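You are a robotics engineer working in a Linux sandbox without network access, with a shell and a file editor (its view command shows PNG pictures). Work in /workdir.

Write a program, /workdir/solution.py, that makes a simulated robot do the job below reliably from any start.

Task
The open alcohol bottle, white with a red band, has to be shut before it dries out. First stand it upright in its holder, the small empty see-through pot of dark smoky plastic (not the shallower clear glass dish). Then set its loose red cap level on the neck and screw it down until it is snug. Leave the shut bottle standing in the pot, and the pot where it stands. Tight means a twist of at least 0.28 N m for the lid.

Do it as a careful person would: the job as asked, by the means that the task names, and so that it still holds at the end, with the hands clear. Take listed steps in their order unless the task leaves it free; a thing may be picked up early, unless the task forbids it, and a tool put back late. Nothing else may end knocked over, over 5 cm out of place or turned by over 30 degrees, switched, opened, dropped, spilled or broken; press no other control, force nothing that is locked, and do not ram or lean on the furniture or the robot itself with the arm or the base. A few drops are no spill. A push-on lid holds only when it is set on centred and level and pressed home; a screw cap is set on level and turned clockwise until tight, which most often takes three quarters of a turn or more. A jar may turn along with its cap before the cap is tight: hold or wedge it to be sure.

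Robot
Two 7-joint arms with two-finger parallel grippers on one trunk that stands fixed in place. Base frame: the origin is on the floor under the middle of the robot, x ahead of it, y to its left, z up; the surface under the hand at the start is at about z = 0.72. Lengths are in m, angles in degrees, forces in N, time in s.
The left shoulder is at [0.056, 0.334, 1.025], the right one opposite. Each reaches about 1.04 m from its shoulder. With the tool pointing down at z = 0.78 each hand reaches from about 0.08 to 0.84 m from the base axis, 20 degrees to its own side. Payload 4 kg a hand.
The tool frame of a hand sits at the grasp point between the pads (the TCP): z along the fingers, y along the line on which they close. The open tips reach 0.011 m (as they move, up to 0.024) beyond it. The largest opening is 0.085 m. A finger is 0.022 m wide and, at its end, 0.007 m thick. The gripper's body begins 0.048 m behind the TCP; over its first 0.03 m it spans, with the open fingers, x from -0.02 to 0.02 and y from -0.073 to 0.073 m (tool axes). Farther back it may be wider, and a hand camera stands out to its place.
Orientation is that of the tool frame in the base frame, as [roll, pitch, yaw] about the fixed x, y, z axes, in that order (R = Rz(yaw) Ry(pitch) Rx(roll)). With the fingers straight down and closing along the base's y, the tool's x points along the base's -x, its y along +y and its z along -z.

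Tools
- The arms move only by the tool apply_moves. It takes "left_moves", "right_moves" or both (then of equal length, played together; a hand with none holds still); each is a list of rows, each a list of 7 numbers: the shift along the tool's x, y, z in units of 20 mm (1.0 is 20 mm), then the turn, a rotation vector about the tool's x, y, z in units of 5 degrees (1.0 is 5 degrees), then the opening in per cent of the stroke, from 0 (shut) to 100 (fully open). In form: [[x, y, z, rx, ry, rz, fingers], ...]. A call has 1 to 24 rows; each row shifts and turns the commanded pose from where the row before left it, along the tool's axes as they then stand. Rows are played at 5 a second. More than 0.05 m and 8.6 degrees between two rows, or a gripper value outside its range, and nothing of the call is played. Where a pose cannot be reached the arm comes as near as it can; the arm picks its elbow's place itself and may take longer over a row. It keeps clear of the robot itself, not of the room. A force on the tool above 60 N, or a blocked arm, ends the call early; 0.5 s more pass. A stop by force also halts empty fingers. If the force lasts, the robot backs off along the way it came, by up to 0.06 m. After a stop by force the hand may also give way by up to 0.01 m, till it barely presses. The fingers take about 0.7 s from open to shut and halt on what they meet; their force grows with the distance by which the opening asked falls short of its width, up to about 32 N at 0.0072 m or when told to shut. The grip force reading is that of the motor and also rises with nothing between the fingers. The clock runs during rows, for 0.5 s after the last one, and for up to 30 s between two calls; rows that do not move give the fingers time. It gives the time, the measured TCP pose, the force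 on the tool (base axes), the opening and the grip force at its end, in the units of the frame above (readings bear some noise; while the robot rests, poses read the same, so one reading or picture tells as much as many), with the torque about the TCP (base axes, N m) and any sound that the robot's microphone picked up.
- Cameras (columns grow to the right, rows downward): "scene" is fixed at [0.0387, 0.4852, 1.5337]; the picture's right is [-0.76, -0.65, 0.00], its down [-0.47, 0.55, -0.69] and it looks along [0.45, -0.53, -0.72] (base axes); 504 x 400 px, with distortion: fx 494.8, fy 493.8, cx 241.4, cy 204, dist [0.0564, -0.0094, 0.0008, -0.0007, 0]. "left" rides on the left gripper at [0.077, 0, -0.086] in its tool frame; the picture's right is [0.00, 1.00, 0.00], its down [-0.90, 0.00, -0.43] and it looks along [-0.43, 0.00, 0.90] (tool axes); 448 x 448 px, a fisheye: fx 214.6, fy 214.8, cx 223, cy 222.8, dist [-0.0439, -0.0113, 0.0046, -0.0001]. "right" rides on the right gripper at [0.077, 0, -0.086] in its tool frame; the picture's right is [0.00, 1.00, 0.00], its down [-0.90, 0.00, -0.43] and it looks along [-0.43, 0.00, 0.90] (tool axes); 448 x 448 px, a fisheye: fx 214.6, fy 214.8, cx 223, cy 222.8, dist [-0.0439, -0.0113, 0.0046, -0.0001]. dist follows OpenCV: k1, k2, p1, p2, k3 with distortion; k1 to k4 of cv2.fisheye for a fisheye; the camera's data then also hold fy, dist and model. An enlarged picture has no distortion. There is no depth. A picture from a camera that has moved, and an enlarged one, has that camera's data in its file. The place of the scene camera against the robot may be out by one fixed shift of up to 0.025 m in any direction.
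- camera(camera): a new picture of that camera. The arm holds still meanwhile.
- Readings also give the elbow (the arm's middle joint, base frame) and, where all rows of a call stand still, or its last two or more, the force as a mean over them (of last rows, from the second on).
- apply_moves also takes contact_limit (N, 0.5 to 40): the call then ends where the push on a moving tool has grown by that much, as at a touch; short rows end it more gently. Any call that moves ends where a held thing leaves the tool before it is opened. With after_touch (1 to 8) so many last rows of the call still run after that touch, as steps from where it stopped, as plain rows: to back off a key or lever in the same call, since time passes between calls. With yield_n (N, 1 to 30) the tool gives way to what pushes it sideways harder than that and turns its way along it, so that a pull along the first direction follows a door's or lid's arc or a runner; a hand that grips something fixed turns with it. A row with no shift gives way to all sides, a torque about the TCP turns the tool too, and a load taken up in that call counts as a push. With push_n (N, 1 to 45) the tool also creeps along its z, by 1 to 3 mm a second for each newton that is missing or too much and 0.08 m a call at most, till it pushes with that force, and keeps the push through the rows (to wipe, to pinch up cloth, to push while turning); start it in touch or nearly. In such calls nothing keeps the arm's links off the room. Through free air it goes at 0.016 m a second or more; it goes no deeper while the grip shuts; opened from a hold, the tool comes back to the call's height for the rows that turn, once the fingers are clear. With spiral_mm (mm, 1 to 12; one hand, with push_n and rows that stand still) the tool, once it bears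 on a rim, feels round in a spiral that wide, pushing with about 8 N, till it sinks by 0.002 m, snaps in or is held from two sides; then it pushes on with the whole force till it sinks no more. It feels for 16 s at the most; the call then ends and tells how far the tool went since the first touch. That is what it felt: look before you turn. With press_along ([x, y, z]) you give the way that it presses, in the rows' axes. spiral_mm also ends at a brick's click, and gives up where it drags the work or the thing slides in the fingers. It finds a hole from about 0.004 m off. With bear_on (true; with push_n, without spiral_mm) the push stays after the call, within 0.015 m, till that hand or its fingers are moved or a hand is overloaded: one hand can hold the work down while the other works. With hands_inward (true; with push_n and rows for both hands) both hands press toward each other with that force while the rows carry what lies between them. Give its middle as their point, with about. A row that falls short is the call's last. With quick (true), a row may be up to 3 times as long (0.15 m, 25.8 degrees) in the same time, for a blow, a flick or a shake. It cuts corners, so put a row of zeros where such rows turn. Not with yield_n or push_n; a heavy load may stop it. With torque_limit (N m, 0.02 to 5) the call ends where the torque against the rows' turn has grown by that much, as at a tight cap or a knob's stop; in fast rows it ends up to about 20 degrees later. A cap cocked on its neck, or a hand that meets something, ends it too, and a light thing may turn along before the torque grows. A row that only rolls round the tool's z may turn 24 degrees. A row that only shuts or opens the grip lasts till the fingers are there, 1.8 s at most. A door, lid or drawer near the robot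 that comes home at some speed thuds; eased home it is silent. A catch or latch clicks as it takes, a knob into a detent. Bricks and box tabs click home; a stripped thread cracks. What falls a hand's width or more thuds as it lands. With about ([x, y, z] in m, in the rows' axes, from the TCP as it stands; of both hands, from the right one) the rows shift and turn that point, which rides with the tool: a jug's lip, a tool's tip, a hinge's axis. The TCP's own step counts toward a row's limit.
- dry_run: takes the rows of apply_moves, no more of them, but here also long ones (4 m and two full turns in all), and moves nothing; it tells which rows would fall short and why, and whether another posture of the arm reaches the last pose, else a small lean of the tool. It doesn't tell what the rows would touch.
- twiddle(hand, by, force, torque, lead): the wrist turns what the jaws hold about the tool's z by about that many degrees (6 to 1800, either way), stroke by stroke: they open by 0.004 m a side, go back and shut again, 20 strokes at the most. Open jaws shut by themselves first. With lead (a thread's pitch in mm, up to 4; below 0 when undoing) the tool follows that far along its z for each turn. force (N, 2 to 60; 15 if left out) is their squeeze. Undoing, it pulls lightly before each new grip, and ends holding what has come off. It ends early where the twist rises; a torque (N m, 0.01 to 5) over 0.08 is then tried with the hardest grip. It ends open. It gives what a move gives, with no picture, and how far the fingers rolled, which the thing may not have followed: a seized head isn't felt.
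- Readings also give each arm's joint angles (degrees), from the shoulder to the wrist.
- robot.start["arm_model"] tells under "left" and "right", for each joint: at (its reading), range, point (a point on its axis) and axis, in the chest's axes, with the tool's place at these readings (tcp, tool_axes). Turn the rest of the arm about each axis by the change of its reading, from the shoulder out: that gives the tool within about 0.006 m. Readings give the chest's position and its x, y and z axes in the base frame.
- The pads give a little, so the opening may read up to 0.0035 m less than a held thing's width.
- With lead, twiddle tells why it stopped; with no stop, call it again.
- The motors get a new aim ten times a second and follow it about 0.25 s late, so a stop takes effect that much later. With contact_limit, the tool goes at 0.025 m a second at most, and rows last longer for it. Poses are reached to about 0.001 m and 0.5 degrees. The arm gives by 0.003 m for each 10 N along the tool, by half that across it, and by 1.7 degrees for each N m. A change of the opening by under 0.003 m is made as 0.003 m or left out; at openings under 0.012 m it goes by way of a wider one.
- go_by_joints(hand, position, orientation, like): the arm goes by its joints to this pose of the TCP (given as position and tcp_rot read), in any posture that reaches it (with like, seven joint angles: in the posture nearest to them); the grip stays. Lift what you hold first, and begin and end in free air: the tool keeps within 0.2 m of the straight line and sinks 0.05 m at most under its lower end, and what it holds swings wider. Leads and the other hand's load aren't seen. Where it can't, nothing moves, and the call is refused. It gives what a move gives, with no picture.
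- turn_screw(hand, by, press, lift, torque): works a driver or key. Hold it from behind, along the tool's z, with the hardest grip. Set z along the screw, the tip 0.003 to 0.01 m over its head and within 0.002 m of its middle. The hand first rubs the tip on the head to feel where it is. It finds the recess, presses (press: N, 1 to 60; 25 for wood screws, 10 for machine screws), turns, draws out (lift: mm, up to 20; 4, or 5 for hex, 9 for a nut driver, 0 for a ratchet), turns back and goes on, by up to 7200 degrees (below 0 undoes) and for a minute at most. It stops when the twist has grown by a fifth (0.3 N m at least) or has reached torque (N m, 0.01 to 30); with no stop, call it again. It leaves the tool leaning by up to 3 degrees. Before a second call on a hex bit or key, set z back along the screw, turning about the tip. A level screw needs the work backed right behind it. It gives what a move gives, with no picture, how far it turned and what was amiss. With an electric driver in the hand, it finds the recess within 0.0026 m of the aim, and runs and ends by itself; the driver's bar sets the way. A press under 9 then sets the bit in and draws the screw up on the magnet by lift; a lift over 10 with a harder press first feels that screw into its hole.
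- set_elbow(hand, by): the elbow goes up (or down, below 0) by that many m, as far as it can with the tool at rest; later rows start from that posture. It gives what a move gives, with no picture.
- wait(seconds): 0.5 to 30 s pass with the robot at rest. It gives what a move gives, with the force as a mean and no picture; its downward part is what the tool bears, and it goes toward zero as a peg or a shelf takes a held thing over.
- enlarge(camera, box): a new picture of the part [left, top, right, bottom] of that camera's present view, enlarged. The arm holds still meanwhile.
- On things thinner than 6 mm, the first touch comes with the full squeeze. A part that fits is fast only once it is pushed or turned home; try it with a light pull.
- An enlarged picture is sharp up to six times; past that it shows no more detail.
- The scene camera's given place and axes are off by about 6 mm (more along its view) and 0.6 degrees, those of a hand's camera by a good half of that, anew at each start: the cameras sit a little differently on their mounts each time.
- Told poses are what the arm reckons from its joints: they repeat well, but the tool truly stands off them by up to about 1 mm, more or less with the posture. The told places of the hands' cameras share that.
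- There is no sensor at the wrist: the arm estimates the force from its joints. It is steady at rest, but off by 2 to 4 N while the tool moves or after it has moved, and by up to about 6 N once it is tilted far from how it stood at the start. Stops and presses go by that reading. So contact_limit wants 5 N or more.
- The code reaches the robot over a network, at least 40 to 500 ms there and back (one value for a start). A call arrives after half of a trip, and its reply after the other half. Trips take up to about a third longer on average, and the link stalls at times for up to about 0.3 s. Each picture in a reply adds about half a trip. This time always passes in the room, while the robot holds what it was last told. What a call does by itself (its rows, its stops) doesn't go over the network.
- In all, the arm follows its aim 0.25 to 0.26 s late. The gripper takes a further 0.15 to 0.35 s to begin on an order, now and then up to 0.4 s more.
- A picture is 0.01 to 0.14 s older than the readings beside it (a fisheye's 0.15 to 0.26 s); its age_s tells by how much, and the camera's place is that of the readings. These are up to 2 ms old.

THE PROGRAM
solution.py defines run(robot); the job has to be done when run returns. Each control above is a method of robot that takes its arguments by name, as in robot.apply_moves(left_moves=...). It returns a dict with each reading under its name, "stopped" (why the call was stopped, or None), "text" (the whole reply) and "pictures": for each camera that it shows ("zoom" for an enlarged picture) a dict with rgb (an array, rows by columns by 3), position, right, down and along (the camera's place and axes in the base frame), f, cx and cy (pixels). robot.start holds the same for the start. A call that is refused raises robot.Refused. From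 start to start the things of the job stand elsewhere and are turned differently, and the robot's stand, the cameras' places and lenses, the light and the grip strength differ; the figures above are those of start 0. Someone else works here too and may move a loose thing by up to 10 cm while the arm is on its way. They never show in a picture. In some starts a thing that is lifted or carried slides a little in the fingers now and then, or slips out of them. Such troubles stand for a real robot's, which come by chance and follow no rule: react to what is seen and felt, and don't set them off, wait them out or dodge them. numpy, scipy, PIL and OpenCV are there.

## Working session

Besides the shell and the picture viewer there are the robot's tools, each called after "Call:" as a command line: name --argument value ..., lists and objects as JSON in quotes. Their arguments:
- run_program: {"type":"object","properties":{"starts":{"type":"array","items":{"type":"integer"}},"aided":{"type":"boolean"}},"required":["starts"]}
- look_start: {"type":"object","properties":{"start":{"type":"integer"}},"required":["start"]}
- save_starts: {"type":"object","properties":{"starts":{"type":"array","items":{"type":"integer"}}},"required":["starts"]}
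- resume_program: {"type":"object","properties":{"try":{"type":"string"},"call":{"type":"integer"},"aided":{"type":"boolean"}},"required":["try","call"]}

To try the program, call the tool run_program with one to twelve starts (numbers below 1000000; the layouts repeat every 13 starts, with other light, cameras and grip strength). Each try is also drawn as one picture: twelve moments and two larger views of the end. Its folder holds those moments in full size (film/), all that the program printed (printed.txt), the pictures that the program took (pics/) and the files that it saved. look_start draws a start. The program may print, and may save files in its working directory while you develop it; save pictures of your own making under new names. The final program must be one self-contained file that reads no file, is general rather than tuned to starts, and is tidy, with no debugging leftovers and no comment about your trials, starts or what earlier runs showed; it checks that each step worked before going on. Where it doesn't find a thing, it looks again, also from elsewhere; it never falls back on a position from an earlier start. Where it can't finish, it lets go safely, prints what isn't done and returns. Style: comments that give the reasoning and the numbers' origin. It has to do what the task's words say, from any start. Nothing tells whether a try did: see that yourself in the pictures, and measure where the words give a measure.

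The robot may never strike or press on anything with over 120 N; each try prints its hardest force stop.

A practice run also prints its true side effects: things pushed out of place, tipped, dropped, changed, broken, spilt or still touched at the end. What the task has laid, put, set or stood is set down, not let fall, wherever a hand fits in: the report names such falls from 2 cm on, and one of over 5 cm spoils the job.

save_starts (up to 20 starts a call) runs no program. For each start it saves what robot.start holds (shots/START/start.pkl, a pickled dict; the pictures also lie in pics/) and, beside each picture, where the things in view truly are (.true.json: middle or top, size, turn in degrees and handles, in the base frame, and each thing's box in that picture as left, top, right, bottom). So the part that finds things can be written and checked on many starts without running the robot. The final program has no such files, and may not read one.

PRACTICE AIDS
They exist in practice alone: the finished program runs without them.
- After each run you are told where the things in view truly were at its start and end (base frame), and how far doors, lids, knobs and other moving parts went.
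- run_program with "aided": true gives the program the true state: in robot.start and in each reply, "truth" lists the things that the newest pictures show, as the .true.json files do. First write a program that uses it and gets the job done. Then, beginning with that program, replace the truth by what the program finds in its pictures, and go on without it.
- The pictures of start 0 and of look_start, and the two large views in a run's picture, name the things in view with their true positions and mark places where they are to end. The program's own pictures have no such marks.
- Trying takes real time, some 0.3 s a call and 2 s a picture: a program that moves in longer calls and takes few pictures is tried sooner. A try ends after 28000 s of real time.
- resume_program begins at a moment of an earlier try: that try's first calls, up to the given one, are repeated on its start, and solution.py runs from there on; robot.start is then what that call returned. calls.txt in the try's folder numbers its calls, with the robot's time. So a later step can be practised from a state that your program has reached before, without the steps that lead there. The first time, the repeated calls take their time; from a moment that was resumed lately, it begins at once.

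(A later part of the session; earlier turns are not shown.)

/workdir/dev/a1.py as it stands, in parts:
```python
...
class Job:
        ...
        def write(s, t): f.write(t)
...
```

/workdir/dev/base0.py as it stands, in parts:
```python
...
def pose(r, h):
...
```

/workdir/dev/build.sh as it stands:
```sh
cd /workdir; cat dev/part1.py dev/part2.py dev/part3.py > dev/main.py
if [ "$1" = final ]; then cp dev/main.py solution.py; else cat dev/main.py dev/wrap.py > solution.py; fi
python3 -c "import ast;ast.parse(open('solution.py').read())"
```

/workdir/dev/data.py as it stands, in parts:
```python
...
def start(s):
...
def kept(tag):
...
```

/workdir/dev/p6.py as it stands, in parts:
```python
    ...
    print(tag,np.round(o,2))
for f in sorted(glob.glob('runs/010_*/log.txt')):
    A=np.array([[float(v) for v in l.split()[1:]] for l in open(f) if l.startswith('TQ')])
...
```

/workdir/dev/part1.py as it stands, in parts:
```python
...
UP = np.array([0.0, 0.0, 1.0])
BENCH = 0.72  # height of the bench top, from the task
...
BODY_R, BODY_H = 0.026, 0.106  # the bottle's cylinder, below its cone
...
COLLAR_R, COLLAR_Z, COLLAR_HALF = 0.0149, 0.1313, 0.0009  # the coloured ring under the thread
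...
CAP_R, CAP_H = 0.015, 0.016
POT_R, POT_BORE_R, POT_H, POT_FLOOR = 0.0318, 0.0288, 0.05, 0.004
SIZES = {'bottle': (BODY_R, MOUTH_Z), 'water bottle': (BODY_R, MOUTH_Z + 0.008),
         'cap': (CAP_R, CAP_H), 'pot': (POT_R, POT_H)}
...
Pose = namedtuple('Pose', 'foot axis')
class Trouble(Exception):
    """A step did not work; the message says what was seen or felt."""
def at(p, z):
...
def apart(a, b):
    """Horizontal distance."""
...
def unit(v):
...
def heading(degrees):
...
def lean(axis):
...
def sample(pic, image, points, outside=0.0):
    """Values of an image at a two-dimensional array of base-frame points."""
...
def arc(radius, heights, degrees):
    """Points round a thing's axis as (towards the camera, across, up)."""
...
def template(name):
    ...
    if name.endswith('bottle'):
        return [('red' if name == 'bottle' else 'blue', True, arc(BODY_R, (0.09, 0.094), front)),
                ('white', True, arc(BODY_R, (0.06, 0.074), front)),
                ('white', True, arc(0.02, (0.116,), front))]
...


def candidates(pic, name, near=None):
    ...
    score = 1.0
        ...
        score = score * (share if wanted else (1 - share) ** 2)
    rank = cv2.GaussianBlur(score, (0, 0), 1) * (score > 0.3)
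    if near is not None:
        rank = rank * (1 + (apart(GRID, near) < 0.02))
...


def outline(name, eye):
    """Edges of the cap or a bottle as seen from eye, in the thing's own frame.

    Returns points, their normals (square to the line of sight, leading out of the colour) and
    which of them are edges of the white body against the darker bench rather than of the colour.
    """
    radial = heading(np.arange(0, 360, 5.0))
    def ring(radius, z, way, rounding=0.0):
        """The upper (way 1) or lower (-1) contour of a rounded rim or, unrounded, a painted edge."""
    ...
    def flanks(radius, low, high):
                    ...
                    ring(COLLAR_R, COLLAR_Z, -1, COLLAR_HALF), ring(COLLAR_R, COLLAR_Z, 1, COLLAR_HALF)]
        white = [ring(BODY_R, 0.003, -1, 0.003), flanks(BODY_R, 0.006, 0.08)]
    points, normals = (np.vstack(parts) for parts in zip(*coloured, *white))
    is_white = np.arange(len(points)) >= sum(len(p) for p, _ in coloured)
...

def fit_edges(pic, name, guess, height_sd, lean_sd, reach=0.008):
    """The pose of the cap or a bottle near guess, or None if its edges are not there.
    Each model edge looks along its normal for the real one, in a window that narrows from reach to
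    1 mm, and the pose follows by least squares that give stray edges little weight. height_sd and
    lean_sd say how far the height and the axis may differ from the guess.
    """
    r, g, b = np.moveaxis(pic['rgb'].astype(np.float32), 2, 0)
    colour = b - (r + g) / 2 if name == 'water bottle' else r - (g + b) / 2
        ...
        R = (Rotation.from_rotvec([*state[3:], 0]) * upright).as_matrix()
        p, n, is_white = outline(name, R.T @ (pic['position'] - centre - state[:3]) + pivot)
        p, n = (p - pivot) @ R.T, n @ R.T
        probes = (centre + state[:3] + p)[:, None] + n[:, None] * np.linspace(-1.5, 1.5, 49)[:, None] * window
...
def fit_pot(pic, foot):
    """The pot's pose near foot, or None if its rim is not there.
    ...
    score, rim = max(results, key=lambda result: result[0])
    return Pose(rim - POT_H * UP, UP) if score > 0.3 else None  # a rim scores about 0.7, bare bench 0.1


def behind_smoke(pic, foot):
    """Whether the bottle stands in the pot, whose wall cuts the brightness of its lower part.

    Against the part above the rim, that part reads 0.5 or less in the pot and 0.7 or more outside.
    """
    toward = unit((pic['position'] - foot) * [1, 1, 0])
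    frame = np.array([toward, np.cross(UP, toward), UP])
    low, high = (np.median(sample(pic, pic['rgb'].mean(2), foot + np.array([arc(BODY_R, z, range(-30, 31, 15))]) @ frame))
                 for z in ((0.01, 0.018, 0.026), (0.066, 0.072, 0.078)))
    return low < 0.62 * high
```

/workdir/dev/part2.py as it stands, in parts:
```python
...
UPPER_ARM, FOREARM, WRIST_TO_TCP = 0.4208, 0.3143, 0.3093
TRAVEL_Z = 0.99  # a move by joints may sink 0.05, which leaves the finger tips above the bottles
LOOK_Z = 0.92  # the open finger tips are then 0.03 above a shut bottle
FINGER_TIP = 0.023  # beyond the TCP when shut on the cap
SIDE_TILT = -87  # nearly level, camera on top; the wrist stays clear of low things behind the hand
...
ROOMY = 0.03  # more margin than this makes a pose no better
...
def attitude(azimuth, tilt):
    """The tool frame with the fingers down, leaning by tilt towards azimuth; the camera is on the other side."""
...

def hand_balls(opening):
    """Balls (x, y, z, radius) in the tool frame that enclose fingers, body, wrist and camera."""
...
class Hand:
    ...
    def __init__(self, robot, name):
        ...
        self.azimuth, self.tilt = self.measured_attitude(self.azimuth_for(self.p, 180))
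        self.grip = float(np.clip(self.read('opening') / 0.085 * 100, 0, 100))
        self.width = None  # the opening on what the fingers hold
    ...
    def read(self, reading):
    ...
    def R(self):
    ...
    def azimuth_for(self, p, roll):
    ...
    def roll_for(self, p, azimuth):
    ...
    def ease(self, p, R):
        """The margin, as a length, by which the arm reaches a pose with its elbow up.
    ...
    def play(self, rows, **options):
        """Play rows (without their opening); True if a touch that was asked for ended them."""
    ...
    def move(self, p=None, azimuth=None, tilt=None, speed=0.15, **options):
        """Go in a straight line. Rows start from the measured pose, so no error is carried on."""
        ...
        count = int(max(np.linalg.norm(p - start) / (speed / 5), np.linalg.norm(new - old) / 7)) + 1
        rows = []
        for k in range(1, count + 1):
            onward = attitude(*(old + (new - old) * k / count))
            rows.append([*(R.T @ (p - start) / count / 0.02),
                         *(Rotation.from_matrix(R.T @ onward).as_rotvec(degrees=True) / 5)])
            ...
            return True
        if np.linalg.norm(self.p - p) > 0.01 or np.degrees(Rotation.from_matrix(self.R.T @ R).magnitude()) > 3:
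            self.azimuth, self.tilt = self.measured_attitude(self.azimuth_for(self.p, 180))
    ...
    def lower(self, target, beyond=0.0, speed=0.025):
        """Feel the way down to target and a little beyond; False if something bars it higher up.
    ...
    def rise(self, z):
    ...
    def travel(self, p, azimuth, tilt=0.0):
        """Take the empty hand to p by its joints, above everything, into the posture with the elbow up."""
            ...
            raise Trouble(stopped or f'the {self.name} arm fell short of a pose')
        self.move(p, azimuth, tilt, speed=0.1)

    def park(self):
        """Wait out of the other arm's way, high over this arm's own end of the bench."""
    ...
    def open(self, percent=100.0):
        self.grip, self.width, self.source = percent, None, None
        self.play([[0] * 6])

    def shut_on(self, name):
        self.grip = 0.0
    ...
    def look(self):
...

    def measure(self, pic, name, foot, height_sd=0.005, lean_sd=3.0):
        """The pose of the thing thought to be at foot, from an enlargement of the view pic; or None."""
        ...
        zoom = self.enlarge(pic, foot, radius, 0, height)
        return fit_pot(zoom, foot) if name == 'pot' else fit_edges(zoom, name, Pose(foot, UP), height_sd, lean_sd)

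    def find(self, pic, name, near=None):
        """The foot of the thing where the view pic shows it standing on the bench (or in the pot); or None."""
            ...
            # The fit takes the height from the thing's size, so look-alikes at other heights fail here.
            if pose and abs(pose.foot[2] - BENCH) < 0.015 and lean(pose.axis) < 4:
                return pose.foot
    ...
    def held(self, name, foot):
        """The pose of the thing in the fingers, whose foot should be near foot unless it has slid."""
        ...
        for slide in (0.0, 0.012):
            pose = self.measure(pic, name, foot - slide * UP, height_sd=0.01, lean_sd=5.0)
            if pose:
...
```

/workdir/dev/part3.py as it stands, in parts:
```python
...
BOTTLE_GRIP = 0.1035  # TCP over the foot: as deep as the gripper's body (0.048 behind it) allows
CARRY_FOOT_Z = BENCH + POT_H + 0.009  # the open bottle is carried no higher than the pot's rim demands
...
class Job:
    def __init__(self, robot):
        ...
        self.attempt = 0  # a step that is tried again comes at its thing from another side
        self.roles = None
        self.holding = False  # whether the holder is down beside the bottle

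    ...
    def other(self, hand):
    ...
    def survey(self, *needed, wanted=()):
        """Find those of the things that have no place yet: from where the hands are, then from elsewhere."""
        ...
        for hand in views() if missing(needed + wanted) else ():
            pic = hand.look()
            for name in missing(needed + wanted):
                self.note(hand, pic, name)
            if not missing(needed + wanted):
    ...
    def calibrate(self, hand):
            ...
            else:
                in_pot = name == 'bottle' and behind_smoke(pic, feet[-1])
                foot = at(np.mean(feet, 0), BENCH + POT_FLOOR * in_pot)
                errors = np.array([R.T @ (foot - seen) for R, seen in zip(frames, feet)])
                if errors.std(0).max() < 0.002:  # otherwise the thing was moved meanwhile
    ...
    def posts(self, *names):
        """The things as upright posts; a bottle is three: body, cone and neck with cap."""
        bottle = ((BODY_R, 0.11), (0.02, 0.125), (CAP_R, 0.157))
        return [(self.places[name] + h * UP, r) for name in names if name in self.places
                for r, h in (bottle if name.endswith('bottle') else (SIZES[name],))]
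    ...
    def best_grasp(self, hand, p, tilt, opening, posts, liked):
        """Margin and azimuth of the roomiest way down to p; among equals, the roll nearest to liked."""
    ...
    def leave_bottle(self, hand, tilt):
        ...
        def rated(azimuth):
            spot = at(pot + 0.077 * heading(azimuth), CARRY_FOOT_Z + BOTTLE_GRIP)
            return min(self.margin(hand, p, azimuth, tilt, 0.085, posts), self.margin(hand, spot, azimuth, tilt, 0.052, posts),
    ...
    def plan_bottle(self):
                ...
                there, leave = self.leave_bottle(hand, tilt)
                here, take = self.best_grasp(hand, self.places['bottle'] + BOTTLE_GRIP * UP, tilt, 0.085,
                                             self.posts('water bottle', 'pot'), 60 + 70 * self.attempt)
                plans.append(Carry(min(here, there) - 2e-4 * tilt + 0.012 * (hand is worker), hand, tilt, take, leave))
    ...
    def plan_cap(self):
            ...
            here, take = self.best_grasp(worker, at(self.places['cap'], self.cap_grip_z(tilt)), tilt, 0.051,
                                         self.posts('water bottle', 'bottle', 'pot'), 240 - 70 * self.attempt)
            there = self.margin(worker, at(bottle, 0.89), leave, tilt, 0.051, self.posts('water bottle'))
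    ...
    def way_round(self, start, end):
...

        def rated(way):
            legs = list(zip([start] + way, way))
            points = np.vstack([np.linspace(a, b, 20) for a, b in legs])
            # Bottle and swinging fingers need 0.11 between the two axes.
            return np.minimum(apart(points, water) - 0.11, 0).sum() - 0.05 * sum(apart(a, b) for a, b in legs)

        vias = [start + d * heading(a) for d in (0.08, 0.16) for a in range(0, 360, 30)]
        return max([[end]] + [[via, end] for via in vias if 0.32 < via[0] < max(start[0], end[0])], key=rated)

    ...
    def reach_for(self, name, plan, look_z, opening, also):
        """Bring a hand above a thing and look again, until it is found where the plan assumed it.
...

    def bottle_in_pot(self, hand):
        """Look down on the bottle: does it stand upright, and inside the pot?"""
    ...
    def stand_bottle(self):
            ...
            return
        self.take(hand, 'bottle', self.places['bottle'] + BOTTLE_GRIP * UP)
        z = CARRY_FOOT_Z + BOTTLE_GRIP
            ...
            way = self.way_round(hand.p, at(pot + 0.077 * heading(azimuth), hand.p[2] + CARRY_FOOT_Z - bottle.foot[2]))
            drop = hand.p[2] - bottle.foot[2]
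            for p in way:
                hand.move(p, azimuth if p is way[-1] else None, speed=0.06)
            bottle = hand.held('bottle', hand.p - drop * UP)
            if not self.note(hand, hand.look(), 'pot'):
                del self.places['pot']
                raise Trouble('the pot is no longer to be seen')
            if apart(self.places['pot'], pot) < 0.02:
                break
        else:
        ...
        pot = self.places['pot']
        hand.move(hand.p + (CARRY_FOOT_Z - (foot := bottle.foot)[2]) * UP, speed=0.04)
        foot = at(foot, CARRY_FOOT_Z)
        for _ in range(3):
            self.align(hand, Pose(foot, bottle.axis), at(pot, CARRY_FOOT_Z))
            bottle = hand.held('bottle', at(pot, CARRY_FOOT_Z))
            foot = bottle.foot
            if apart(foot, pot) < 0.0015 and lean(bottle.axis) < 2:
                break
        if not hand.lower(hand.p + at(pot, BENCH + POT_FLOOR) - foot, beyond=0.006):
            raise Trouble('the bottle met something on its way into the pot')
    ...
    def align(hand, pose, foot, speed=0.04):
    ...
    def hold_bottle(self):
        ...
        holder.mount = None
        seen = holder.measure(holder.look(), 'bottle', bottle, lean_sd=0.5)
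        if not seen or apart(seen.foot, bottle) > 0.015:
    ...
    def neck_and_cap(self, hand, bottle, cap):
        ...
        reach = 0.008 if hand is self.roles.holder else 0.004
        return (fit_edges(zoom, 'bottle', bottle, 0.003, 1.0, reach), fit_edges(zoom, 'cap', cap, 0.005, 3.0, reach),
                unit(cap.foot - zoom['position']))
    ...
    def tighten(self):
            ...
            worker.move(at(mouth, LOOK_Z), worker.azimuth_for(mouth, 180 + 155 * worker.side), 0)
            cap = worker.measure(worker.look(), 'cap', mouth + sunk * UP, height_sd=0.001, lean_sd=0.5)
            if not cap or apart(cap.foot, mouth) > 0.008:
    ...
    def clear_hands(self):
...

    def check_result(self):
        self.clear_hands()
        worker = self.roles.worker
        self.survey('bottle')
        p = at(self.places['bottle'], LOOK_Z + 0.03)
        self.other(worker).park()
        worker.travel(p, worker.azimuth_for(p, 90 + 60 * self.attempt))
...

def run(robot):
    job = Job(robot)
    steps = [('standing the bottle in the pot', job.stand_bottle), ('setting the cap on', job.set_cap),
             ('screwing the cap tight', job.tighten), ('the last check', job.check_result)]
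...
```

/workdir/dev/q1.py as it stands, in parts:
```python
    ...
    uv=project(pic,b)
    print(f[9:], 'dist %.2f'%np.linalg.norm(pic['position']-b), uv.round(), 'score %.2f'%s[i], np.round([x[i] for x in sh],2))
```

```bash
cd /workdir; python3 - <<'E'
import re
s=open('dev/part1.py').read()
s=s.replace("""        return [('red' if name == 'bottle' else 'blue', True, arc(BODY_R, (0.09, 0.094), front)),
""","""        # From steeply above the band is a thin line, but then the collar shows in full.
        return [('red' if name == 'bottle' else 'blue', True,
                 arc(BODY_R, (0.09, 0.094), front) + arc(0.0135, (COLLAR_Z,), front)),
""")
open('dev/part1.py','w').write(s)
E
sh dev/build.sh; python3 dev/q1.py | awk '$6!="" ' | cut -c1-90 | head -70; cat dev/p7.py | head -60
```

```text
start3/p001.pkl dist 0.40 [ 95. 120.] score 0.80 [0.82 0.97 1.  ]
start3/p005.pkl dist 0.23 [221. 202.] score 0.75 [0.75 1.   1.  ]
start3/p007.pkl dist 0.22 [223. 198.] score 0.34 [0.42 0.8  1.  ]
start3/p009.pkl dist 0.23 [225. 204.] score 0.52 [0.55 0.94 1.  ]
start3/p011.pkl dist 0.23 [221. 197.] score 0.38 [0.42 0.91 1.  ]
start3/p026.pkl dist 0.22 [224. 201.] score 0.64 [0.65 0.99 1.  ]
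start3/p028.pkl dist 0.29 [223. 184.] score 0.41 [0.44 0.94 1.  ]
start3/p032.pkl dist 0.22 [228. 196.] score 0.50 [0.5  0.99 1.  ]
start3/p037.pkl dist 0.22 [228. 196.] score 0.49 [0.5  0.98 1.  ]
start3/p047.pkl dist 0.22 [222. 199.] score 0.67 [0.68 0.98 1.  ]
start3/p049.pkl dist 0.29 [222. 182.] score 0.30 [0.35 0.86 1.  ]
start3/p053.pkl dist 0.84 [ 63. -21.] score 0.00 [0. 0. 0.]
start3/p057.pkl dist 0.33 [215. 151.] score 0.06 [0.07 0.92 1.  ]
start3/p061.pkl dist 0.52 [49. 72.] score 0.00 [0.   0.42 0.  ]
start3/p063.pkl dist 0.22 [221. 199.] score 0.38 [0.45 0.86 1.  ]
start3/p080.pkl dist 0.22 [224. 197.] score 0.37 [0.47 0.8  1.  ]
start3/p081.pkl dist 0.29 [223. 181.] score 0.19 [0.22 0.84 1.  ]
start3/p082.pkl dist 0.84 [ 62. -21.] score 0.00 [0. 0. 0.]
start3/p083.pkl dist 0.33 [239. 155.] score 0.13 [0.14 0.98 1.  ]
start3/p085.pkl dist 0.59 [ 59. 258.] score 0.42 [0.44 0.96 1.  ]
start3/p087.pkl dist 0.22 [217. 202.] score 0.30 [0.34 0.87 1.  ]
start3/p088.pkl dist 0.29 [218. 185.] score 0.18 [0.18 0.98 1.  ]
start3/p089.pkl dist 0.84 [ 62. -20.] score 0.00 [0. 0. 0.]
start3/p090.pkl dist 0.33 [239. 157.] score 0.10 [0.11 0.91 1.  ]
start3/p092.pkl dist 0.59 [ 60. 259.] score 0.39 [0.41 0.94 1.  ]
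start3/p094.pkl dist 0.22 [219. 201.] score 0.31 [0.36 0.88 1.  ]
start3/p095.pkl dist 0.29 [220. 184.] score 0.16 [0.2  0.78 1.  ]
start3/p096.pkl dist 0.84 [ 61. -20.] score 0.00 [0. 0. 0.]
start3/p097.pkl dist 0.33 [239. 155.] score 0.10 [0.1  0.98 1.  ]
start3/p099.pkl dist 0.59 [ 60. 258.] score 0.44 [0.47 0.94 1.  ]
start3/p101.pkl dist 0.22 [217. 202.] score 0.33 [0.37 0.9  1.  ]
start3/p102.pkl dist 0.29 [219. 184.] score 0.18 [0.22 0.82 1.  ]
start3/p103.pkl dist 0.84 [ 63. -20.] score 0.00 [0. 0. 0.]
start3/p104.pkl dist 0.33 [240. 157.] score 0.09 [0.13 0.73 1.  ]
start3/p106.pkl dist 0.59 [ 60. 258.] score 0.41 [0.43 0.97 1.  ]
start3/p108.pkl dist 0.22 [218. 201.] score 0.34 [0.37 0.91 1.  ]
start5/p001.pkl dist 0.40 [ 75. 115.] score 0.92 [0.93 0.98 1.  ]
start5/p005.pkl dist 0.23 [226. 205.] score 0.50 [0.5 1.  1. ]
start5/p007.pkl dist 0.23 [219. 202.] score 0.42 [0.43 0.97 1.  ]
start5/p009.pkl dist 0.22 [225. 198.] score 0.41 [0.55 0.77 0.99]
start5/p011.pkl dist 0.23 [219. 205.] score 0.79 [0.79 1.   1.  ]
start5/p023.pkl dist 0.22 [222. 203.] score 0.64 [0.66 0.97 1.  ]
start5/p025.pkl dist 0.29 [222. 184.] score 0.42 [0.43 0.99 1.  ]
start5/p029.pkl dist 0.96 [-1000. -1000.] score 0.00 [0. 0. 0.]
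start5/p033.pkl dist 0.39 [171. 244.] score 0.84 [0.84 1.   1.  ]
start5/p035.pkl dist 0.22 [213. 199.] score 0.57 [0.63 0.91 1.  ]
start5/p052.pkl dist 0.22 [221. 197.] score 0.41 [0.46 0.9  1.  ]
start5/p054.pkl dist 0.29 [221. 180.] score 0.31 [0.33 0.92 1.  ]
start5/p058.pkl dist 0.96 [-1000. -1000.] score 0.00 [0. 0. 0.]
start5/p062.pkl dist 0.37 [130. 170.] score 0.68 [0.68 1.   1.  ]
start5/p066.pkl dist 0.63 [33. 53.] score 0.00 [0. 0. 0.]
start5/p070.pkl dist 0.45 [70. 93.] score 0.83 [0.83 1.   1.  ]
start5/p072.pkl dist 0.22 [215. 198.] score 0.40 [0.41 0.97 1.  ]
start5/p077.pkl dist 0.22 [215. 198.] score 0.41 [0.42 0.97 1.  ]
start5/p087.pkl dist 0.22 [220. 196.] score 0.45 [0.53 0.85 1.  ]
start5/p089.pkl dist 0.29 [221. 180.] score 0.34 [0.36 0.95 1.  ]
start5/p093.pkl dist 0.97 [-1000. -1000.] score 0.00 [0. 0. 0.]
start5/p097.pkl dist 0.34 [179.  92.] score 0.31 [0.32 0.97 1.  ]
start5/p101.pkl dist 0.70 [ 37. 263.] score 0.66 [0.66 1.   1.  ]
start5/p103.pkl dist 0.22 [226. 198.] score 0.27 [0.35 0.78 1.  ]
start5/p104.pkl dist 0.29 [225. 180.] score 0.18 [0.25 0.75 1.  ]
start5/p105.pkl dist 0.97 [-1000. -1000.] score 0.00 [0. 0. 0.]
start5/p106.pkl dist 0.34 [180.  90.] score 0.34 [0.35 0.98 1.  ]
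start5/p107.pkl dist 0.70 [ 37. 262.] score 0.68 [0.68 1.   1.  ]
start5/p109.pkl dist 0.22 [222. 209.] score 0.32 [0.41 0.78 1.  ]
start5/p112.pkl dist 0.22 [222. 209.] score 0.34 [0.39 0.88 1.  ]
start5/p122.pkl dist 0.22 [218. 208.] score 0.48 [0.56 0.86 1.  ]
import sys,re; sys.path.insert(0,'dev')
from data import *
src=open('dev/part1.py').read().replace("    if agrees.sum() <","    Q[:]=[agrees.sum()/max((in_view & ~is_white).sum(), 40), (offset*window-J@step)[found&is_white&(np.abs(p@R[:,2]+pivot[2])<.005)], (offset*window-J@step)[found&is_white&(np.abs(p@R[:,2]+pivot[2])>.005)]]\n    if agrees.sum() <").replace("    return Pose(rim -","    Q[:]=[score]\n    return Pose(rim -")
Q=[]; exec(src)
import warnings; warnings.simplefilter('ignore')
if __name__=='__main__':
  for tag,n,ls in (('bottle','bottle',3),('bottle_z','bottle',3),('bottle_z','bottle',.01),('gripped','bottle',3),('held','bottle',3),('held_z','bottle',3),('neck_z','bottle',.01),('side_z','bottle',3),('cap_z','cap',3),('capheld_z','cap',3),('holding_z','cap',3)):
    o=[]
    for d in kept(tag):
        foot=d['T'][n]-UP*(.074 if n=='bottle' else .008)
        P=fit_edges(d['pic'],n,Pose(foot,UP),.004,ls)
        o.append('%s l%.1f q%.2f'%(np.round(d['tool'][1].T@(P.foot-foot)*1e3,1).tolist(),lean(P.axis),Q[0])+(' w%.2f/%.2f'%(np.median(Q[1])*1e3,np.median(Q[2])*1e3) if n=='bottle' else '') if P else 'None q%.2f'%Q[0])
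    print(tag,ls,' | '.join(o[:6]))
```

```bash
cd /workdir; python3 - <<'E'
s=open('dev/part1.py').read()
s=s.replace("(score > 0.3)\n","(score > 0.08)\n")
s=s.replace('''def outline(name, eye):
    """Edges of the cap or a bottle as seen from eye, in the thing's own frame.

    Returns points, their normals (square to the line of sight, leading out of the colour) and
    which of them are edges of the white body against the darker bench rather than of the colour.
    """''','''def outline(name, eye, held):
    """Edges of the cap or a bottle as seen from eye, in the thing's own frame.

    Returns points, their normals (square to the line of sight, leading out of the colour) and
    which of them are edges of the white body against the darker bench rather than of the colour.
    The bottle's lower part counts only while it is held; otherwise the pot may hide it.
    """''')
s=s.replace('''        white = [ring(BODY_R, 0.003, -1, 0.003), flanks(BODY_R, 0.006, 0.08)]
''','''        white = [ring(BODY_R, 0.003, -1, 0.003), flanks(BODY_R, 0.006, 0.08)] if held else [flanks(BODY_R, 0.06, 0.084)]
''')
s=s.replace('''def fit_edges(pic, name, guess, height_sd, lean_sd, reach=0.008):''','''def fit_edges(pic, name, guess, held=False, height_sd=0.005, reach=0.008):''')
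s=s.replace('''1 mm, and the pose follows by least squares that give stray edges little weight. height_sd and
    lean_sd say how far the height and the axis may differ from the guess.
    """
''','''1 mm, and the pose follows by least squares that give stray edges little weight. height_sd says
    how far the height may differ from the guess. Only a held thing is allowed to lean.
    """
    lean_sd = 5.0 if held else 0.2
''')
s=s.replace("+ pivot)\n        p, n = (p","+ pivot, held)\n        p, n = (p")
open('dev/part1.py','w').write(s)
E
cat > dev/q2.py <<'E'
import sys,pickle,glob,numpy as np,warnings
warnings.simplefilter('ignore')
src=open('dev/part1.py').read().replace("    if agrees.sum() <","    Q[:]=[agrees.sum()/max((in_view & ~is_white).sum(), 40)]\n    if agrees.sum() <").replace("    return Pose(rim -","    Q[:]=[score]\n    return Pose(rim -").replace("    return low <","    Q[:]=[low/high]\n    return low <")
Q=[]; exec(src)
if __name__=='__main__':
  for run in sys.argv[1:]:
    L=[l.split() for l in open(run+'/log.txt') if '#' in l]
    for l in L:
        if l[2]=='fit_edges' and l[3]=='bottle':
            d=pickle.load(open(f'{run}/{l[4]}.pkl','rb'))
            if 'held' in d['tag']: continue
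            b=np.array(d['truth']['bottle']['centre'])-0.074*UP
            pic=d['pic']
            P=fit_edges(pic,'bottle',Pose(at(b+[.003,-.002,0],BENCH),UP)); q=Q[0]
            if P: behind_smoke(pic,P.foot)
            print(run[9:],l[4],d['tag'][-30:],'z %.3f'%b[2],np.round((P.foot-b)*1e3,1) if P else None,'q %.2f'%q,'smoke %.2f'%Q[0])
        if l[2]=='fit_pot':
            d=pickle.load(open(f'{run}/{l[3]}.pkl','rb'))
            if l[4]=='None': continue
            g=np.array(eval(' '.join(l[4:7])))/1e3
            P=fit_pot(d['pic'],at(g,BENCH))
            print(run[9:],l[3],'POT',np.round((g-d['truth']['pot']['centre']+.025*UP)*1e3,1),'score %.2f'%Q[0])
E
python3 dev/q2.py runs/014_start3 runs/014_start5
```

```text
start3 p002 rvey>note>find>measure>enlarge z 0.720 [-1.7  2.2 -1.6] q 0.98 smoke 0.74
start3 p003 POT [-0.7  0.3 -1.8] score 0.61
start3 p006 calibrate>find>measure>enlarge z 0.720 [-0.  -0.6 -2.9] q 0.99 smoke 0.80
start3 p008 calibrate>find>measure>enlarge z 0.720 [ 2.9  1.  -1.8] q 0.98 smoke 0.73
start3 p010 calibrate>find>measure>enlarge z 0.720 [ 0.1  2.5 -2.3] q 0.97 smoke 0.83
start3 p012 _for>note>find>measure>enlarge z 0.720 [ 0.5  0.4 -0.1] q 0.97 smoke 0.80
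start3 p013 POT [ 2.3  0.  -1.2] score 0.53
start3 p019 POT [ 0.5  1.7 -1. ] score 0.76
start3 p027 _pot>note>find>measure>enlarge z 0.724 [ 1.7  1.1 -0.9] q 0.99 smoke 0.52
start3 p031 POT [-5.4 16.9 -4.7] score 0.67
start3 p033 _for>note>find>measure>enlarge z 0.724 [ 1.8  1.  -0.7] q 0.97 smoke 0.57
start3 p038 _pot>note>find>measure>enlarge z 0.724 [ 1.7  1.  -0.8] q 0.98 smoke 0.55
start3 p044 POT [ 0.5  0.7 -1. ] score 0.68
start3 p048 _pot>note>find>measure>enlarge z 0.724 [-0.6  1.8 -1.3] q 0.97 smoke 0.56
start3 p062 POT [  5.1 -23.7 -11. ] score 0.35
start3 p064 _for>note>find>measure>enlarge z 0.724 [ 0.6  2.3 -1.3] q 0.97 smoke 0.47
start3 p073 POT [ 1.2  0.6 -1. ] score 0.57
start3 p077 POT [ 0.5  1.2 -1. ] score 0.74
start3 p084 rvey>note>find>measure>enlarge z 0.724 None q 0.00 smoke 0.00
start3 p086 rvey>note>find>measure>enlarge z 0.724 None q 0.00 smoke 0.00
start3 p091 rvey>note>find>measure>enlarge z 0.724 None q 0.00 smoke 0.00
start3 p093 rvey>note>find>measure>enlarge z 0.724 None q 0.00 smoke 0.00
start3 p098 rvey>note>find>measure>enlarge z 0.724 None q 0.00 smoke 0.00
start3 p100 rvey>note>find>measure>enlarge z 0.724 None q 0.00 smoke 0.00
start3 p105 rvey>note>find>measure>enlarge z 0.724 None q 0.00 smoke 0.00
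start3 p107 rvey>note>find>measure>enlarge z 0.724 None q 0.00 smoke 0.00
start5 p002 rvey>note>find>measure>enlarge z 0.720 [-1.6 -2.6  2.7] q 0.94 smoke 0.67
start5 p003 POT [-1.7 -3.7 -0. ] score 0.55
start5 p006 calibrate>find>measure>enlarge z 0.720 [-1.4 -2.3  0.9] q 0.99 smoke 0.87
start5 p008 calibrate>find>measure>enlarge z 0.720 [0.4 1.4 1.7] q 0.95 smoke 0.75
start5 p010 calibrate>find>measure>enlarge z 0.720 [-3.8  0.9  0.8] q 0.95 smoke 0.76
start5 p012 _for>note>find>measure>enlarge z 0.720 [-1.9  0.5 -0.5] q 0.96 smoke 0.86
start5 p014 POT [-2.2  0.2 -3.6] score 0.51
start5 p020 POT [-2. -1. -1.] score 0.72
start5 p024 _pot>note>find>measure>enlarge z 0.724 [-1.7 -0.7 -0.8] q 0.98 smoke 0.48
start5 p034 POT [-11.1 -21.9   1.8] score 0.36
start5 p036 _for>note>find>measure>enlarge z 0.724 [-2.2 -0.9 -0.4] q 0.99 smoke 0.45
start5 p045 POT [-2.2 -0.5 -0. ] score 0.65
start5 p049 POT [-1.8 -1.  -1. ] score 0.70
start5 p053 _pot>note>find>measure>enlarge z 0.724 [-0.9 -0.9 -0.3] q 0.97 smoke 0.51
start5 p071 POT [ -8.7   1.  -14.8] score 0.46
start5 p073 _for>note>find>measure>enlarge z 0.724 [-0.8 -1.2  0.1] q 0.97 smoke 0.46
start5 p078 _pot>note>find>measure>enlarge z 0.724 [-0.9 -1.2  0.1] q 0.97 smoke 0.45
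start5 p084 POT [-2.  -0.5 -1. ] score 0.75
start5 p088 _pot>note>find>measure>enlarge z 0.724 [-1.5 -0.7 -0.3] q 0.97 smoke 0.52
start5 p102 POT [-4.7  4.1 -5.4] score 0.40
start5 p108 rvey>note>find>measure>enlarge z 0.724 None q 0.37 smoke 0.37
start5 p110 _for>note>find>measure>enlarge z 0.724 [-1.  -0.  -0.2] q 0.98 smoke 0.60
start5 p111 POT [-1.5  0.3 -0. ] score 0.42
start5 p113 _pot>note>find>measure>enlarge z 0.724 [-1.1 -0.1 -0.4] q 0.98 smoke 0.58
start5 p119 POT [-2.5 -0.5 -1. ] score 0.75
start5 p123 _pot>note>find>measure>enlarge z 0.724 [-1.3 -1.5 -0.1] q 0.99 smoke 0.48
```

```bash
cd /workdir; cat > dev/q3.py <<'E'
from q2 import *
import sys
sys.path.insert(0,'dev')
from data import kept
def prof(pic,foot):
    toward = unit((pic['position'] - foot) * [1, 1, 0])
    frame = np.array([toward, np.cross(UP, toward), UP])
    Z=np.arange(0.008,0.081,0.006)
    v=sample(pic, pic['rgb'].mean(2), foot + np.array([arc(BODY_R, [z], range(-40, 41, 4)) for z in Z]) @ frame)
    p=np.percentile(v,60,axis=1)
    return p/p[-1]
rows=[]
for run in sys.argv[1:]:
    for l in [l.split() for l in open(run+'/log.txt') if '#' in l]:
        if l[2]=='fit_edges' and l[3]=='bottle':
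            d=pickle.load(open(f'{run}/{l[4]}.pkl','rb'))
            if 'held' in d['tag']: continue
            b=np.array(d['truth']['bottle']['centre'])-0.074*UP
            P=fit_edges(d['pic'],'bottle',Pose(at(b,BENCH),UP))
            if P: rows.append((round(b[2],3),run[9:]+l[4],prof(d['pic'],P.foot)))
for d in kept('bottle_z'):
    b=d['T']['bottle']-0.074*UP
    P=fit_edges(d['pic'],'bottle',Pose(at(b,BENCH),UP))
    if P: rows.append((round(b[2],3),d['file'],prof(d['pic'],P.foot)))
for z,n,p in sorted(rows,key=lambda r:r[0]): print(z,'%-14s'%n,' '.join('%3d'%(x*100) for x in p),' step %.2f'%(p[:-3]/p[3:]).min())
E
python3 dev/q3.py runs/014_start3 runs/014_start5
```

```text
0.72 start3p002      61  68  73  88  90  94  95  92  87  96  81  98 100  step 0.70
0.72 start3p006      69  74  82  89  94  95  95  96  96  97  97  97 100  step 0.77
0.72 start3p008      61  67  78  88  92  96  96  96  97  97  98  98 100  step 0.69
0.72 start3p010      61  69  79  91  94  96  99  87  94  98  80 101 100  step 0.67
0.72 start3p012      69  75  84  91  94  96  98  97  99  98 100 100 100  step 0.76
0.72 start5p002      57  64  70  87  89  93  95  96  98  97  96  98 100  step 0.66
0.72 start5p006      71  80  90  99  98 100 100  94  98 101  96 101 100  step 0.71
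0.72 start5p008      60  65  74  89  93  96  98  99 100 100 100  99 100  step 0.67
0.72 start5p010      67  71  83  94  96  99  99 100  98 100 100 101 100  step 0.72
0.72 start5p012      72  80  90 100 102 101 102  95 100 100  95 102 100  step 0.72
0.72 start0/k006     68  72  79  91  94  97  97  98  98  99  99  99 100  step 0.75
0.72 start2/k006     63  68  74  89  93  96  98  98  98  98  98  99 100  step 0.71
0.72 start1/k006     64  69  75  89  92  95  96  97  97  98  99  98 100  step 0.73
0.72 start11/k006    61  70  76  89  92  94  97  96  96  97  98  99 100  step 0.68
0.72 start12/k006    64  71  77  89  93  97  98  95  79  98  81 101 100  step 0.72
0.72 start4/k006     59  85  89  97  98  98  99  99  99  99  99 100 100  step 0.61
0.72 start5/k006     70  77  90  98  99 101 101  95  96 100  97  99 100  step 0.72
0.72 start6/k006     57  74  82  93  96  96  97  96  92  98  94  95 100  step 0.61
0.72 start7/k006     65  71  77  90  93  96  97  97  97  97  98  99 100  step 0.73
0.72 start9/k006     65  76  81  95  98 101 100 101  99  99  99  99 100  step 0.69
0.724 start3p027      43  47  59  48  84  93  96  97  99  99  97  97 100  step 0.51
0.724 start3p033      51  51  46  85  91  95  97  98  98  99  99 100 100  step 0.49
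0.724 start3p038      53  51  48  83  89  93  97  97  98  98  98  99 100  step 0.52
0.724 start3p048      54  56  50  74  91  97  97  97  98  97  98 100 100  step 0.51
0.724 start3p064      40  45  48  44  76  90  96  87  97  99  92  98 100  step 0.46
0.724 start3p086      29  31  33  41  45  49  91  97  91  99  98  99 100  step 0.45
0.724 start3p093      29  30  33  40  45  49  88  98  92  97  98  99 100  step 0.46
0.724 start3p100      30  31  33  40  45  49  85  98  90  96  97  98 100  step 0.46
0.724 start3p107      29  31  33  40  45  49  88  97  92  98  98 101 100  step 0.45
0.724 start5p024      45  49  46  59  87  92  97  95  92  98  95  98 100  step 0.51
0.724 start5p036      40  44  47  45  77  97 106  85 101 103  93 100 100  step 0.43
0.724 start5p053      46  50  48  47  85  91  98  89  94  97  87  97 100  step 0.49
0.724 start5p073      39  43  45  44  76  92  97  97  96  98  99 101 100  step 0.46
0.724 start5p078      38  44  45  43  76  90  94  97  99  98 100 100 100  step 0.47
0.724 start5p088      56  47  51  55  48  86  97  99 101  99 101 102 100  step 0.49
0.724 start5p108      28  30  32  41  48  52  91  98  98  98  98  98 100  step 0.45
0.724 start5p110      63  62  49  60  63  53  96  92  93  98  85  99 100  step 0.57
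0.724 start5p113      63  62  49  58  63  53  97  90  92  97  84  99 100  step 0.58
0.724 start5p123      51  41  49  53  50  94 107  95  99 103  86 101 100  step 0.50
```

```bash
cd /workdir; python3 - <<'E'
s=open('dev/part1.py').read()
i=s.index('def behind_smoke')
s=s[:i]+'''def behind_smoke(pic, foot):
    """Whether the bottle, seen at a slant, stands in the pot, whose wall darkens its lower part.

    Against the part above the rim, that part reads about 0.5 in the pot and 0.9 outside it. The
    lowest 22 mm are left out, because the alcohol darkens them anyway.
    """
    toward = unit((pic['position'] - foot) * [1, 1, 0])
    frame = np.array([toward, np.cross(UP, toward), UP])
    low, high = (np.median(sample(pic, pic['rgb'].mean(2), foot + [arc(BODY_R, z, range(-40, 41, 8))] @ frame))
                 for z in ((0.026, 0.029, 0.032), (0.056, 0.062, 0.068)))
    return low < 0.7 * high
'''
s=s.replace("if score > 0.3 else None  # a rim scores about 0.7, bare bench 0.1","if score > 0.4 else None  # a rim scores 0.5 to 0.75, bare bench 0.1")
open('dev/part1.py','w').write(s)

s=open('dev/part2.py').read()
s=s.replace('''    def measure(self, pic, name, foot, height_sd=0.005, lean_sd=3.0):''','''    def measure(self, pic, name, foot, **options):''')
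s=s.replace("fit_edges(zoom, name, Pose(foot, UP), height_sd, lean_sd)","fit_edges(zoom, name, Pose(foot, UP), **options)")
s=s.replace("if pose and abs(pose.foot[2] - BENCH) < 0.015 and lean(pose.axis) < 4:","if pose and abs(pose.foot[2] - BENCH) < 0.015:")
s=s.replace("height_sd=0.01, lean_sd=5.0)","held=True, height_sd=0.01)")
s=s.replace('''        self.grip, self.width, self.source = percent, None, None
        self.play([[0] * 6])
''','''        self.grip, self.width, self.source = percent, None, None
        if abs(self.read('opening') - STROKE * percent / 100) > 0.003:
            self.play([[0] * 6])
''')
s=s.replace("self.read('opening') / 0.085 * 100","self.read('opening') / STROKE * 100")
s=s.replace("TRAVEL_Z = 0.99 ","STROKE = 0.085  # the widest opening\nTRAVEL_Z = 0.99 ")
s=s.replace('''        rows = []
        for k in range(1, count + 1):
            onward = attitude(*(old + (new - old) * k / count))
''','''        # The arm reaches an attitude to half a degree; chasing that would only shake fine moves.
        turning = angle_between(R, attitude(*new)) > 1
        rows = []
        for k in range(1, count + 1):
            onward = attitude(*(old + (new - old) * k / count)) if turning else R
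''')
s=s.replace("np.degrees(Rotation.from_matrix(self.R.T @ R).magnitude()) > 3","angle_between(self.R, R) > 3")
s=s.replace('''def hand_balls(opening):''','''def angle_between(A, B):
    return np.degrees(Rotation.from_matrix(A.T @ B).magnitude())


def hand_balls(opening):''')
s=s.replace('''        self.move(p, azimuth, tilt, speed=0.1)

    def park''','''        self.azimuth, self.tilt = azimuth, tilt
        if p[2] < above[2]:
            self.move(p, speed=0.1)

    def park''')
open('dev/part2.py','w').write(s)

s=open('dev/part3.py').read()
s=s.replace('''        self.roles = None
''','''        self.potted = False  # whether the bottle was last seen in the pot
        self.roles = None
''')
s=s.replace('''                pic = hand.look()
                feet.append(hand.find(pic, name, p))
''','''                feet.append(hand.find(hand.look(), name, p))
''')
s=s.replace('''                in_pot = name == 'bottle' and behind_smoke(pic, feet[-1])
                foot = at(np.mean(feet, 0), BENCH + POT_FLOOR * in_pot)
''','''                foot = at(np.mean(feet, 0), BENCH + POT_FLOOR * (name == 'bottle' and self.potted))
''')
s=s.replace('''        """The things as upright posts; a bottle is three: body, cone and neck with cap."""
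        bottle = ((BODY_R, 0.11), (0.02, 0.125), (CAP_R, 0.157))
''','''        """The things as upright posts; a bottle is four: room for the pot, body, cone, and neck with cap."""
        bottle = (SIZES['pot'], (BODY_R, 0.11), (0.02, 0.125), (CAP_R, 0.157))
''')
s=s.replace("self.posts('water bottle', 'bottle', 'pot'), 240","self.posts('water bottle', 'bottle'), 240")
s=s.replace('''                here, take = self.best_grasp(hand, self.places['bottle'] + BOTTLE_GRIP * UP, tilt, 0.085,
                                             self.posts('water bottle', 'pot'), 60 + 70 * self.attempt)''','''                liked = (hand.roll_for(self.places['pot'], leave) + 90 * self.attempt) % 360
                here, take = self.best_grasp(hand, self.places['bottle'] + BOTTLE_GRIP * UP, tilt, STROKE,
                                             self.posts('water bottle', 'pot'), liked)''')
s=s.replace('''        def rated(way):
            legs = list(zip([start] + way, way))
            points = np.vstack([np.linspace(a, b, 20) for a, b in legs])
            # Bottle and swinging fingers need 0.11 between the two axes.
            return np.minimum(apart(points, water) - 0.11, 0).sum() - 0.05 * sum(apart(a, b) for a, b in legs)
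''','''        def cost(way):
            # Bottle and swinging fingers need 0.11 between the two axes; each cm less trebles a stretch's cost.
            return sum(0.02 + apart(a, b) * np.mean(3 ** np.maximum(11 - 100 * apart(np.linspace(a, b, 40), water), 0))
                       for a, b in zip([start] + way, way))
''')
s=s.replace("return max([[end]] + [[via, end] for via in vias if 0.32 < via[0] < max(start[0], end[0])], key=rated)","return min([[end]] + [[via, end] for via in vias if 0.32 < via[0] < max(start[0], end[0])], key=cost)")
i=s.index('    def bottle_in_pot'); j=s.index('        self.take(hand, \'bottle\'')
s=s[:i]+'''    def bottle_in_pot(self, hand=None):
        """Look at the bottle from a slant: does it stand upright in the pot? A given hand is above it already."""
        if not hand:
            self.survey('bottle')
            p = at(self.places['bottle'], TRAVEL_Z)
            hand = max(self.hands, key=lambda hand: hand.ease(p, attitude(0, 0)))
            self.other(hand).park()
            hand.travel(p, hand.azimuth_for(p, 60 + 80 * self.attempt))
        # From 0.14 aside, the wall covers the lowest 36 mm of the bottle wherever that stands in the pot.
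        spots = [self.places['bottle'] + CAMERA_OUT * heading(hand.azimuth) - 0.14 * heading(hand.azimuth + turn)
                 for turn in (0, -45, 45, -90, 90)]
        hand.move(max((at(p, LOOK_Z + 0.01) for p in spots), key=lambda p: min(hand.ease(p, hand.R), ROOMY)))
        pic = hand.look()
        foot = hand.find(pic, 'bottle', self.places.pop('bottle'))
        if foot is None:
            raise Trouble('the bottle is not seen standing upright')
        self.places['bottle'] = at(foot, BENCH)
        self.potted = behind_smoke(pic, foot)
        if self.potted:
            self.places.pop('pot', None)  # from now on the two are one thing
        return self.potted

    def stand_bottle(self):
        if self.attempt and self.bottle_in_pot():
            return
        self.survey('bottle', 'pot', wanted=() if self.attempt else ('water bottle',))
        carry = self.reach_for('bottle', self.plan_bottle, LOOK_Z, 100.0, also=('water bottle', 'pot'))
        hand = carry.hand
'''+s[j:]
s=s.replace('''        hand.move(hand.p + (CARRY_FOOT_Z - (foot := bottle.foot)[2]) * UP, speed=0.04)
        foot = at(foot, CARRY_FOOT_Z)
        for _ in range(3):
            self.align(hand, Pose(foot, bottle.axis), at(pot, CARRY_FOOT_Z))
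            bottle = hand.held('bottle', at(pot, CARRY_FOOT_Z))
            foot = bottle.foot
            if apart(foot, pot) < 0.0015 and lean(bottle.axis) < 2:
                break
        if not hand.lower(hand.p + at(pot, BENCH + POT_FLOOR) - foot, beyond=0.006):''','''        drop = hand.p[2] - bottle.foot[2]
        hand.rise(CARRY_FOOT_Z + drop)
        bottle = Pose(at(bottle.foot, hand.p[2] - drop), bottle.axis)
        for _ in range(3):
            self.align(hand, bottle, at(pot, CARRY_FOOT_Z))
            bottle = hand.held('bottle', at(pot, CARRY_FOOT_Z))
            if apart(bottle.foot, pot) < 0.0015 and lean(bottle.axis) < 2:
                break
        if not hand.lower(hand.p + at(pot, BENCH + POT_FLOOR) - bottle.foot, beyond=0.006):''')
s=s.replace("0.077 * heading","CAMERA_OUT * heading").replace("0.085","STROKE")
s=s.replace("seen = holder.measure(holder.look(), 'bottle', bottle, lean_sd=0.5)","seen = holder.measure(holder.look(), 'bottle', bottle)")
s=s.replace("(fit_edges(zoom, 'bottle', bottle, 0.003, 1.0, reach), fit_edges(zoom, 'cap', cap, 0.005, 3.0, reach),","(fit_edges(zoom, 'bottle', bottle, reach=reach), fit_edges(zoom, 'cap', cap, held=True, reach=reach),")
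s=s.replace("height_sd=0.001, lean_sd=0.5)","height_sd=0.001)")
i=s.index('    def check_result'); j=s.index('\n\ndef run(robot)')
s=s[:i]+'''    def check_result(self):
        self.clear_hands()
        if not self.bottle_in_pot():
            raise Trouble('the bottle does not stand in the pot')
        self.clear_hands()
'''+s[j:]
open('dev/part3.py','w').write(s)
s=open('dev/part2.py').read()
s=s.replace("FINGER_TIP = 0.023","CAMERA_OUT = 0.077  # from the tool's axis\nFINGER_TIP = 0.023")
open('dev/part2.py','w').write(s)
E
sh dev/build.sh; grep -n "lean_sd" dev/main.py
```

```text
210:    lean_sd = 5.0 if held else 0.2
216:    prior = np.diag(np.array([0.02, 0.02, height_sd, np.radians(lean_sd), np.radians(lean_sd)]) ** -2.0)
```

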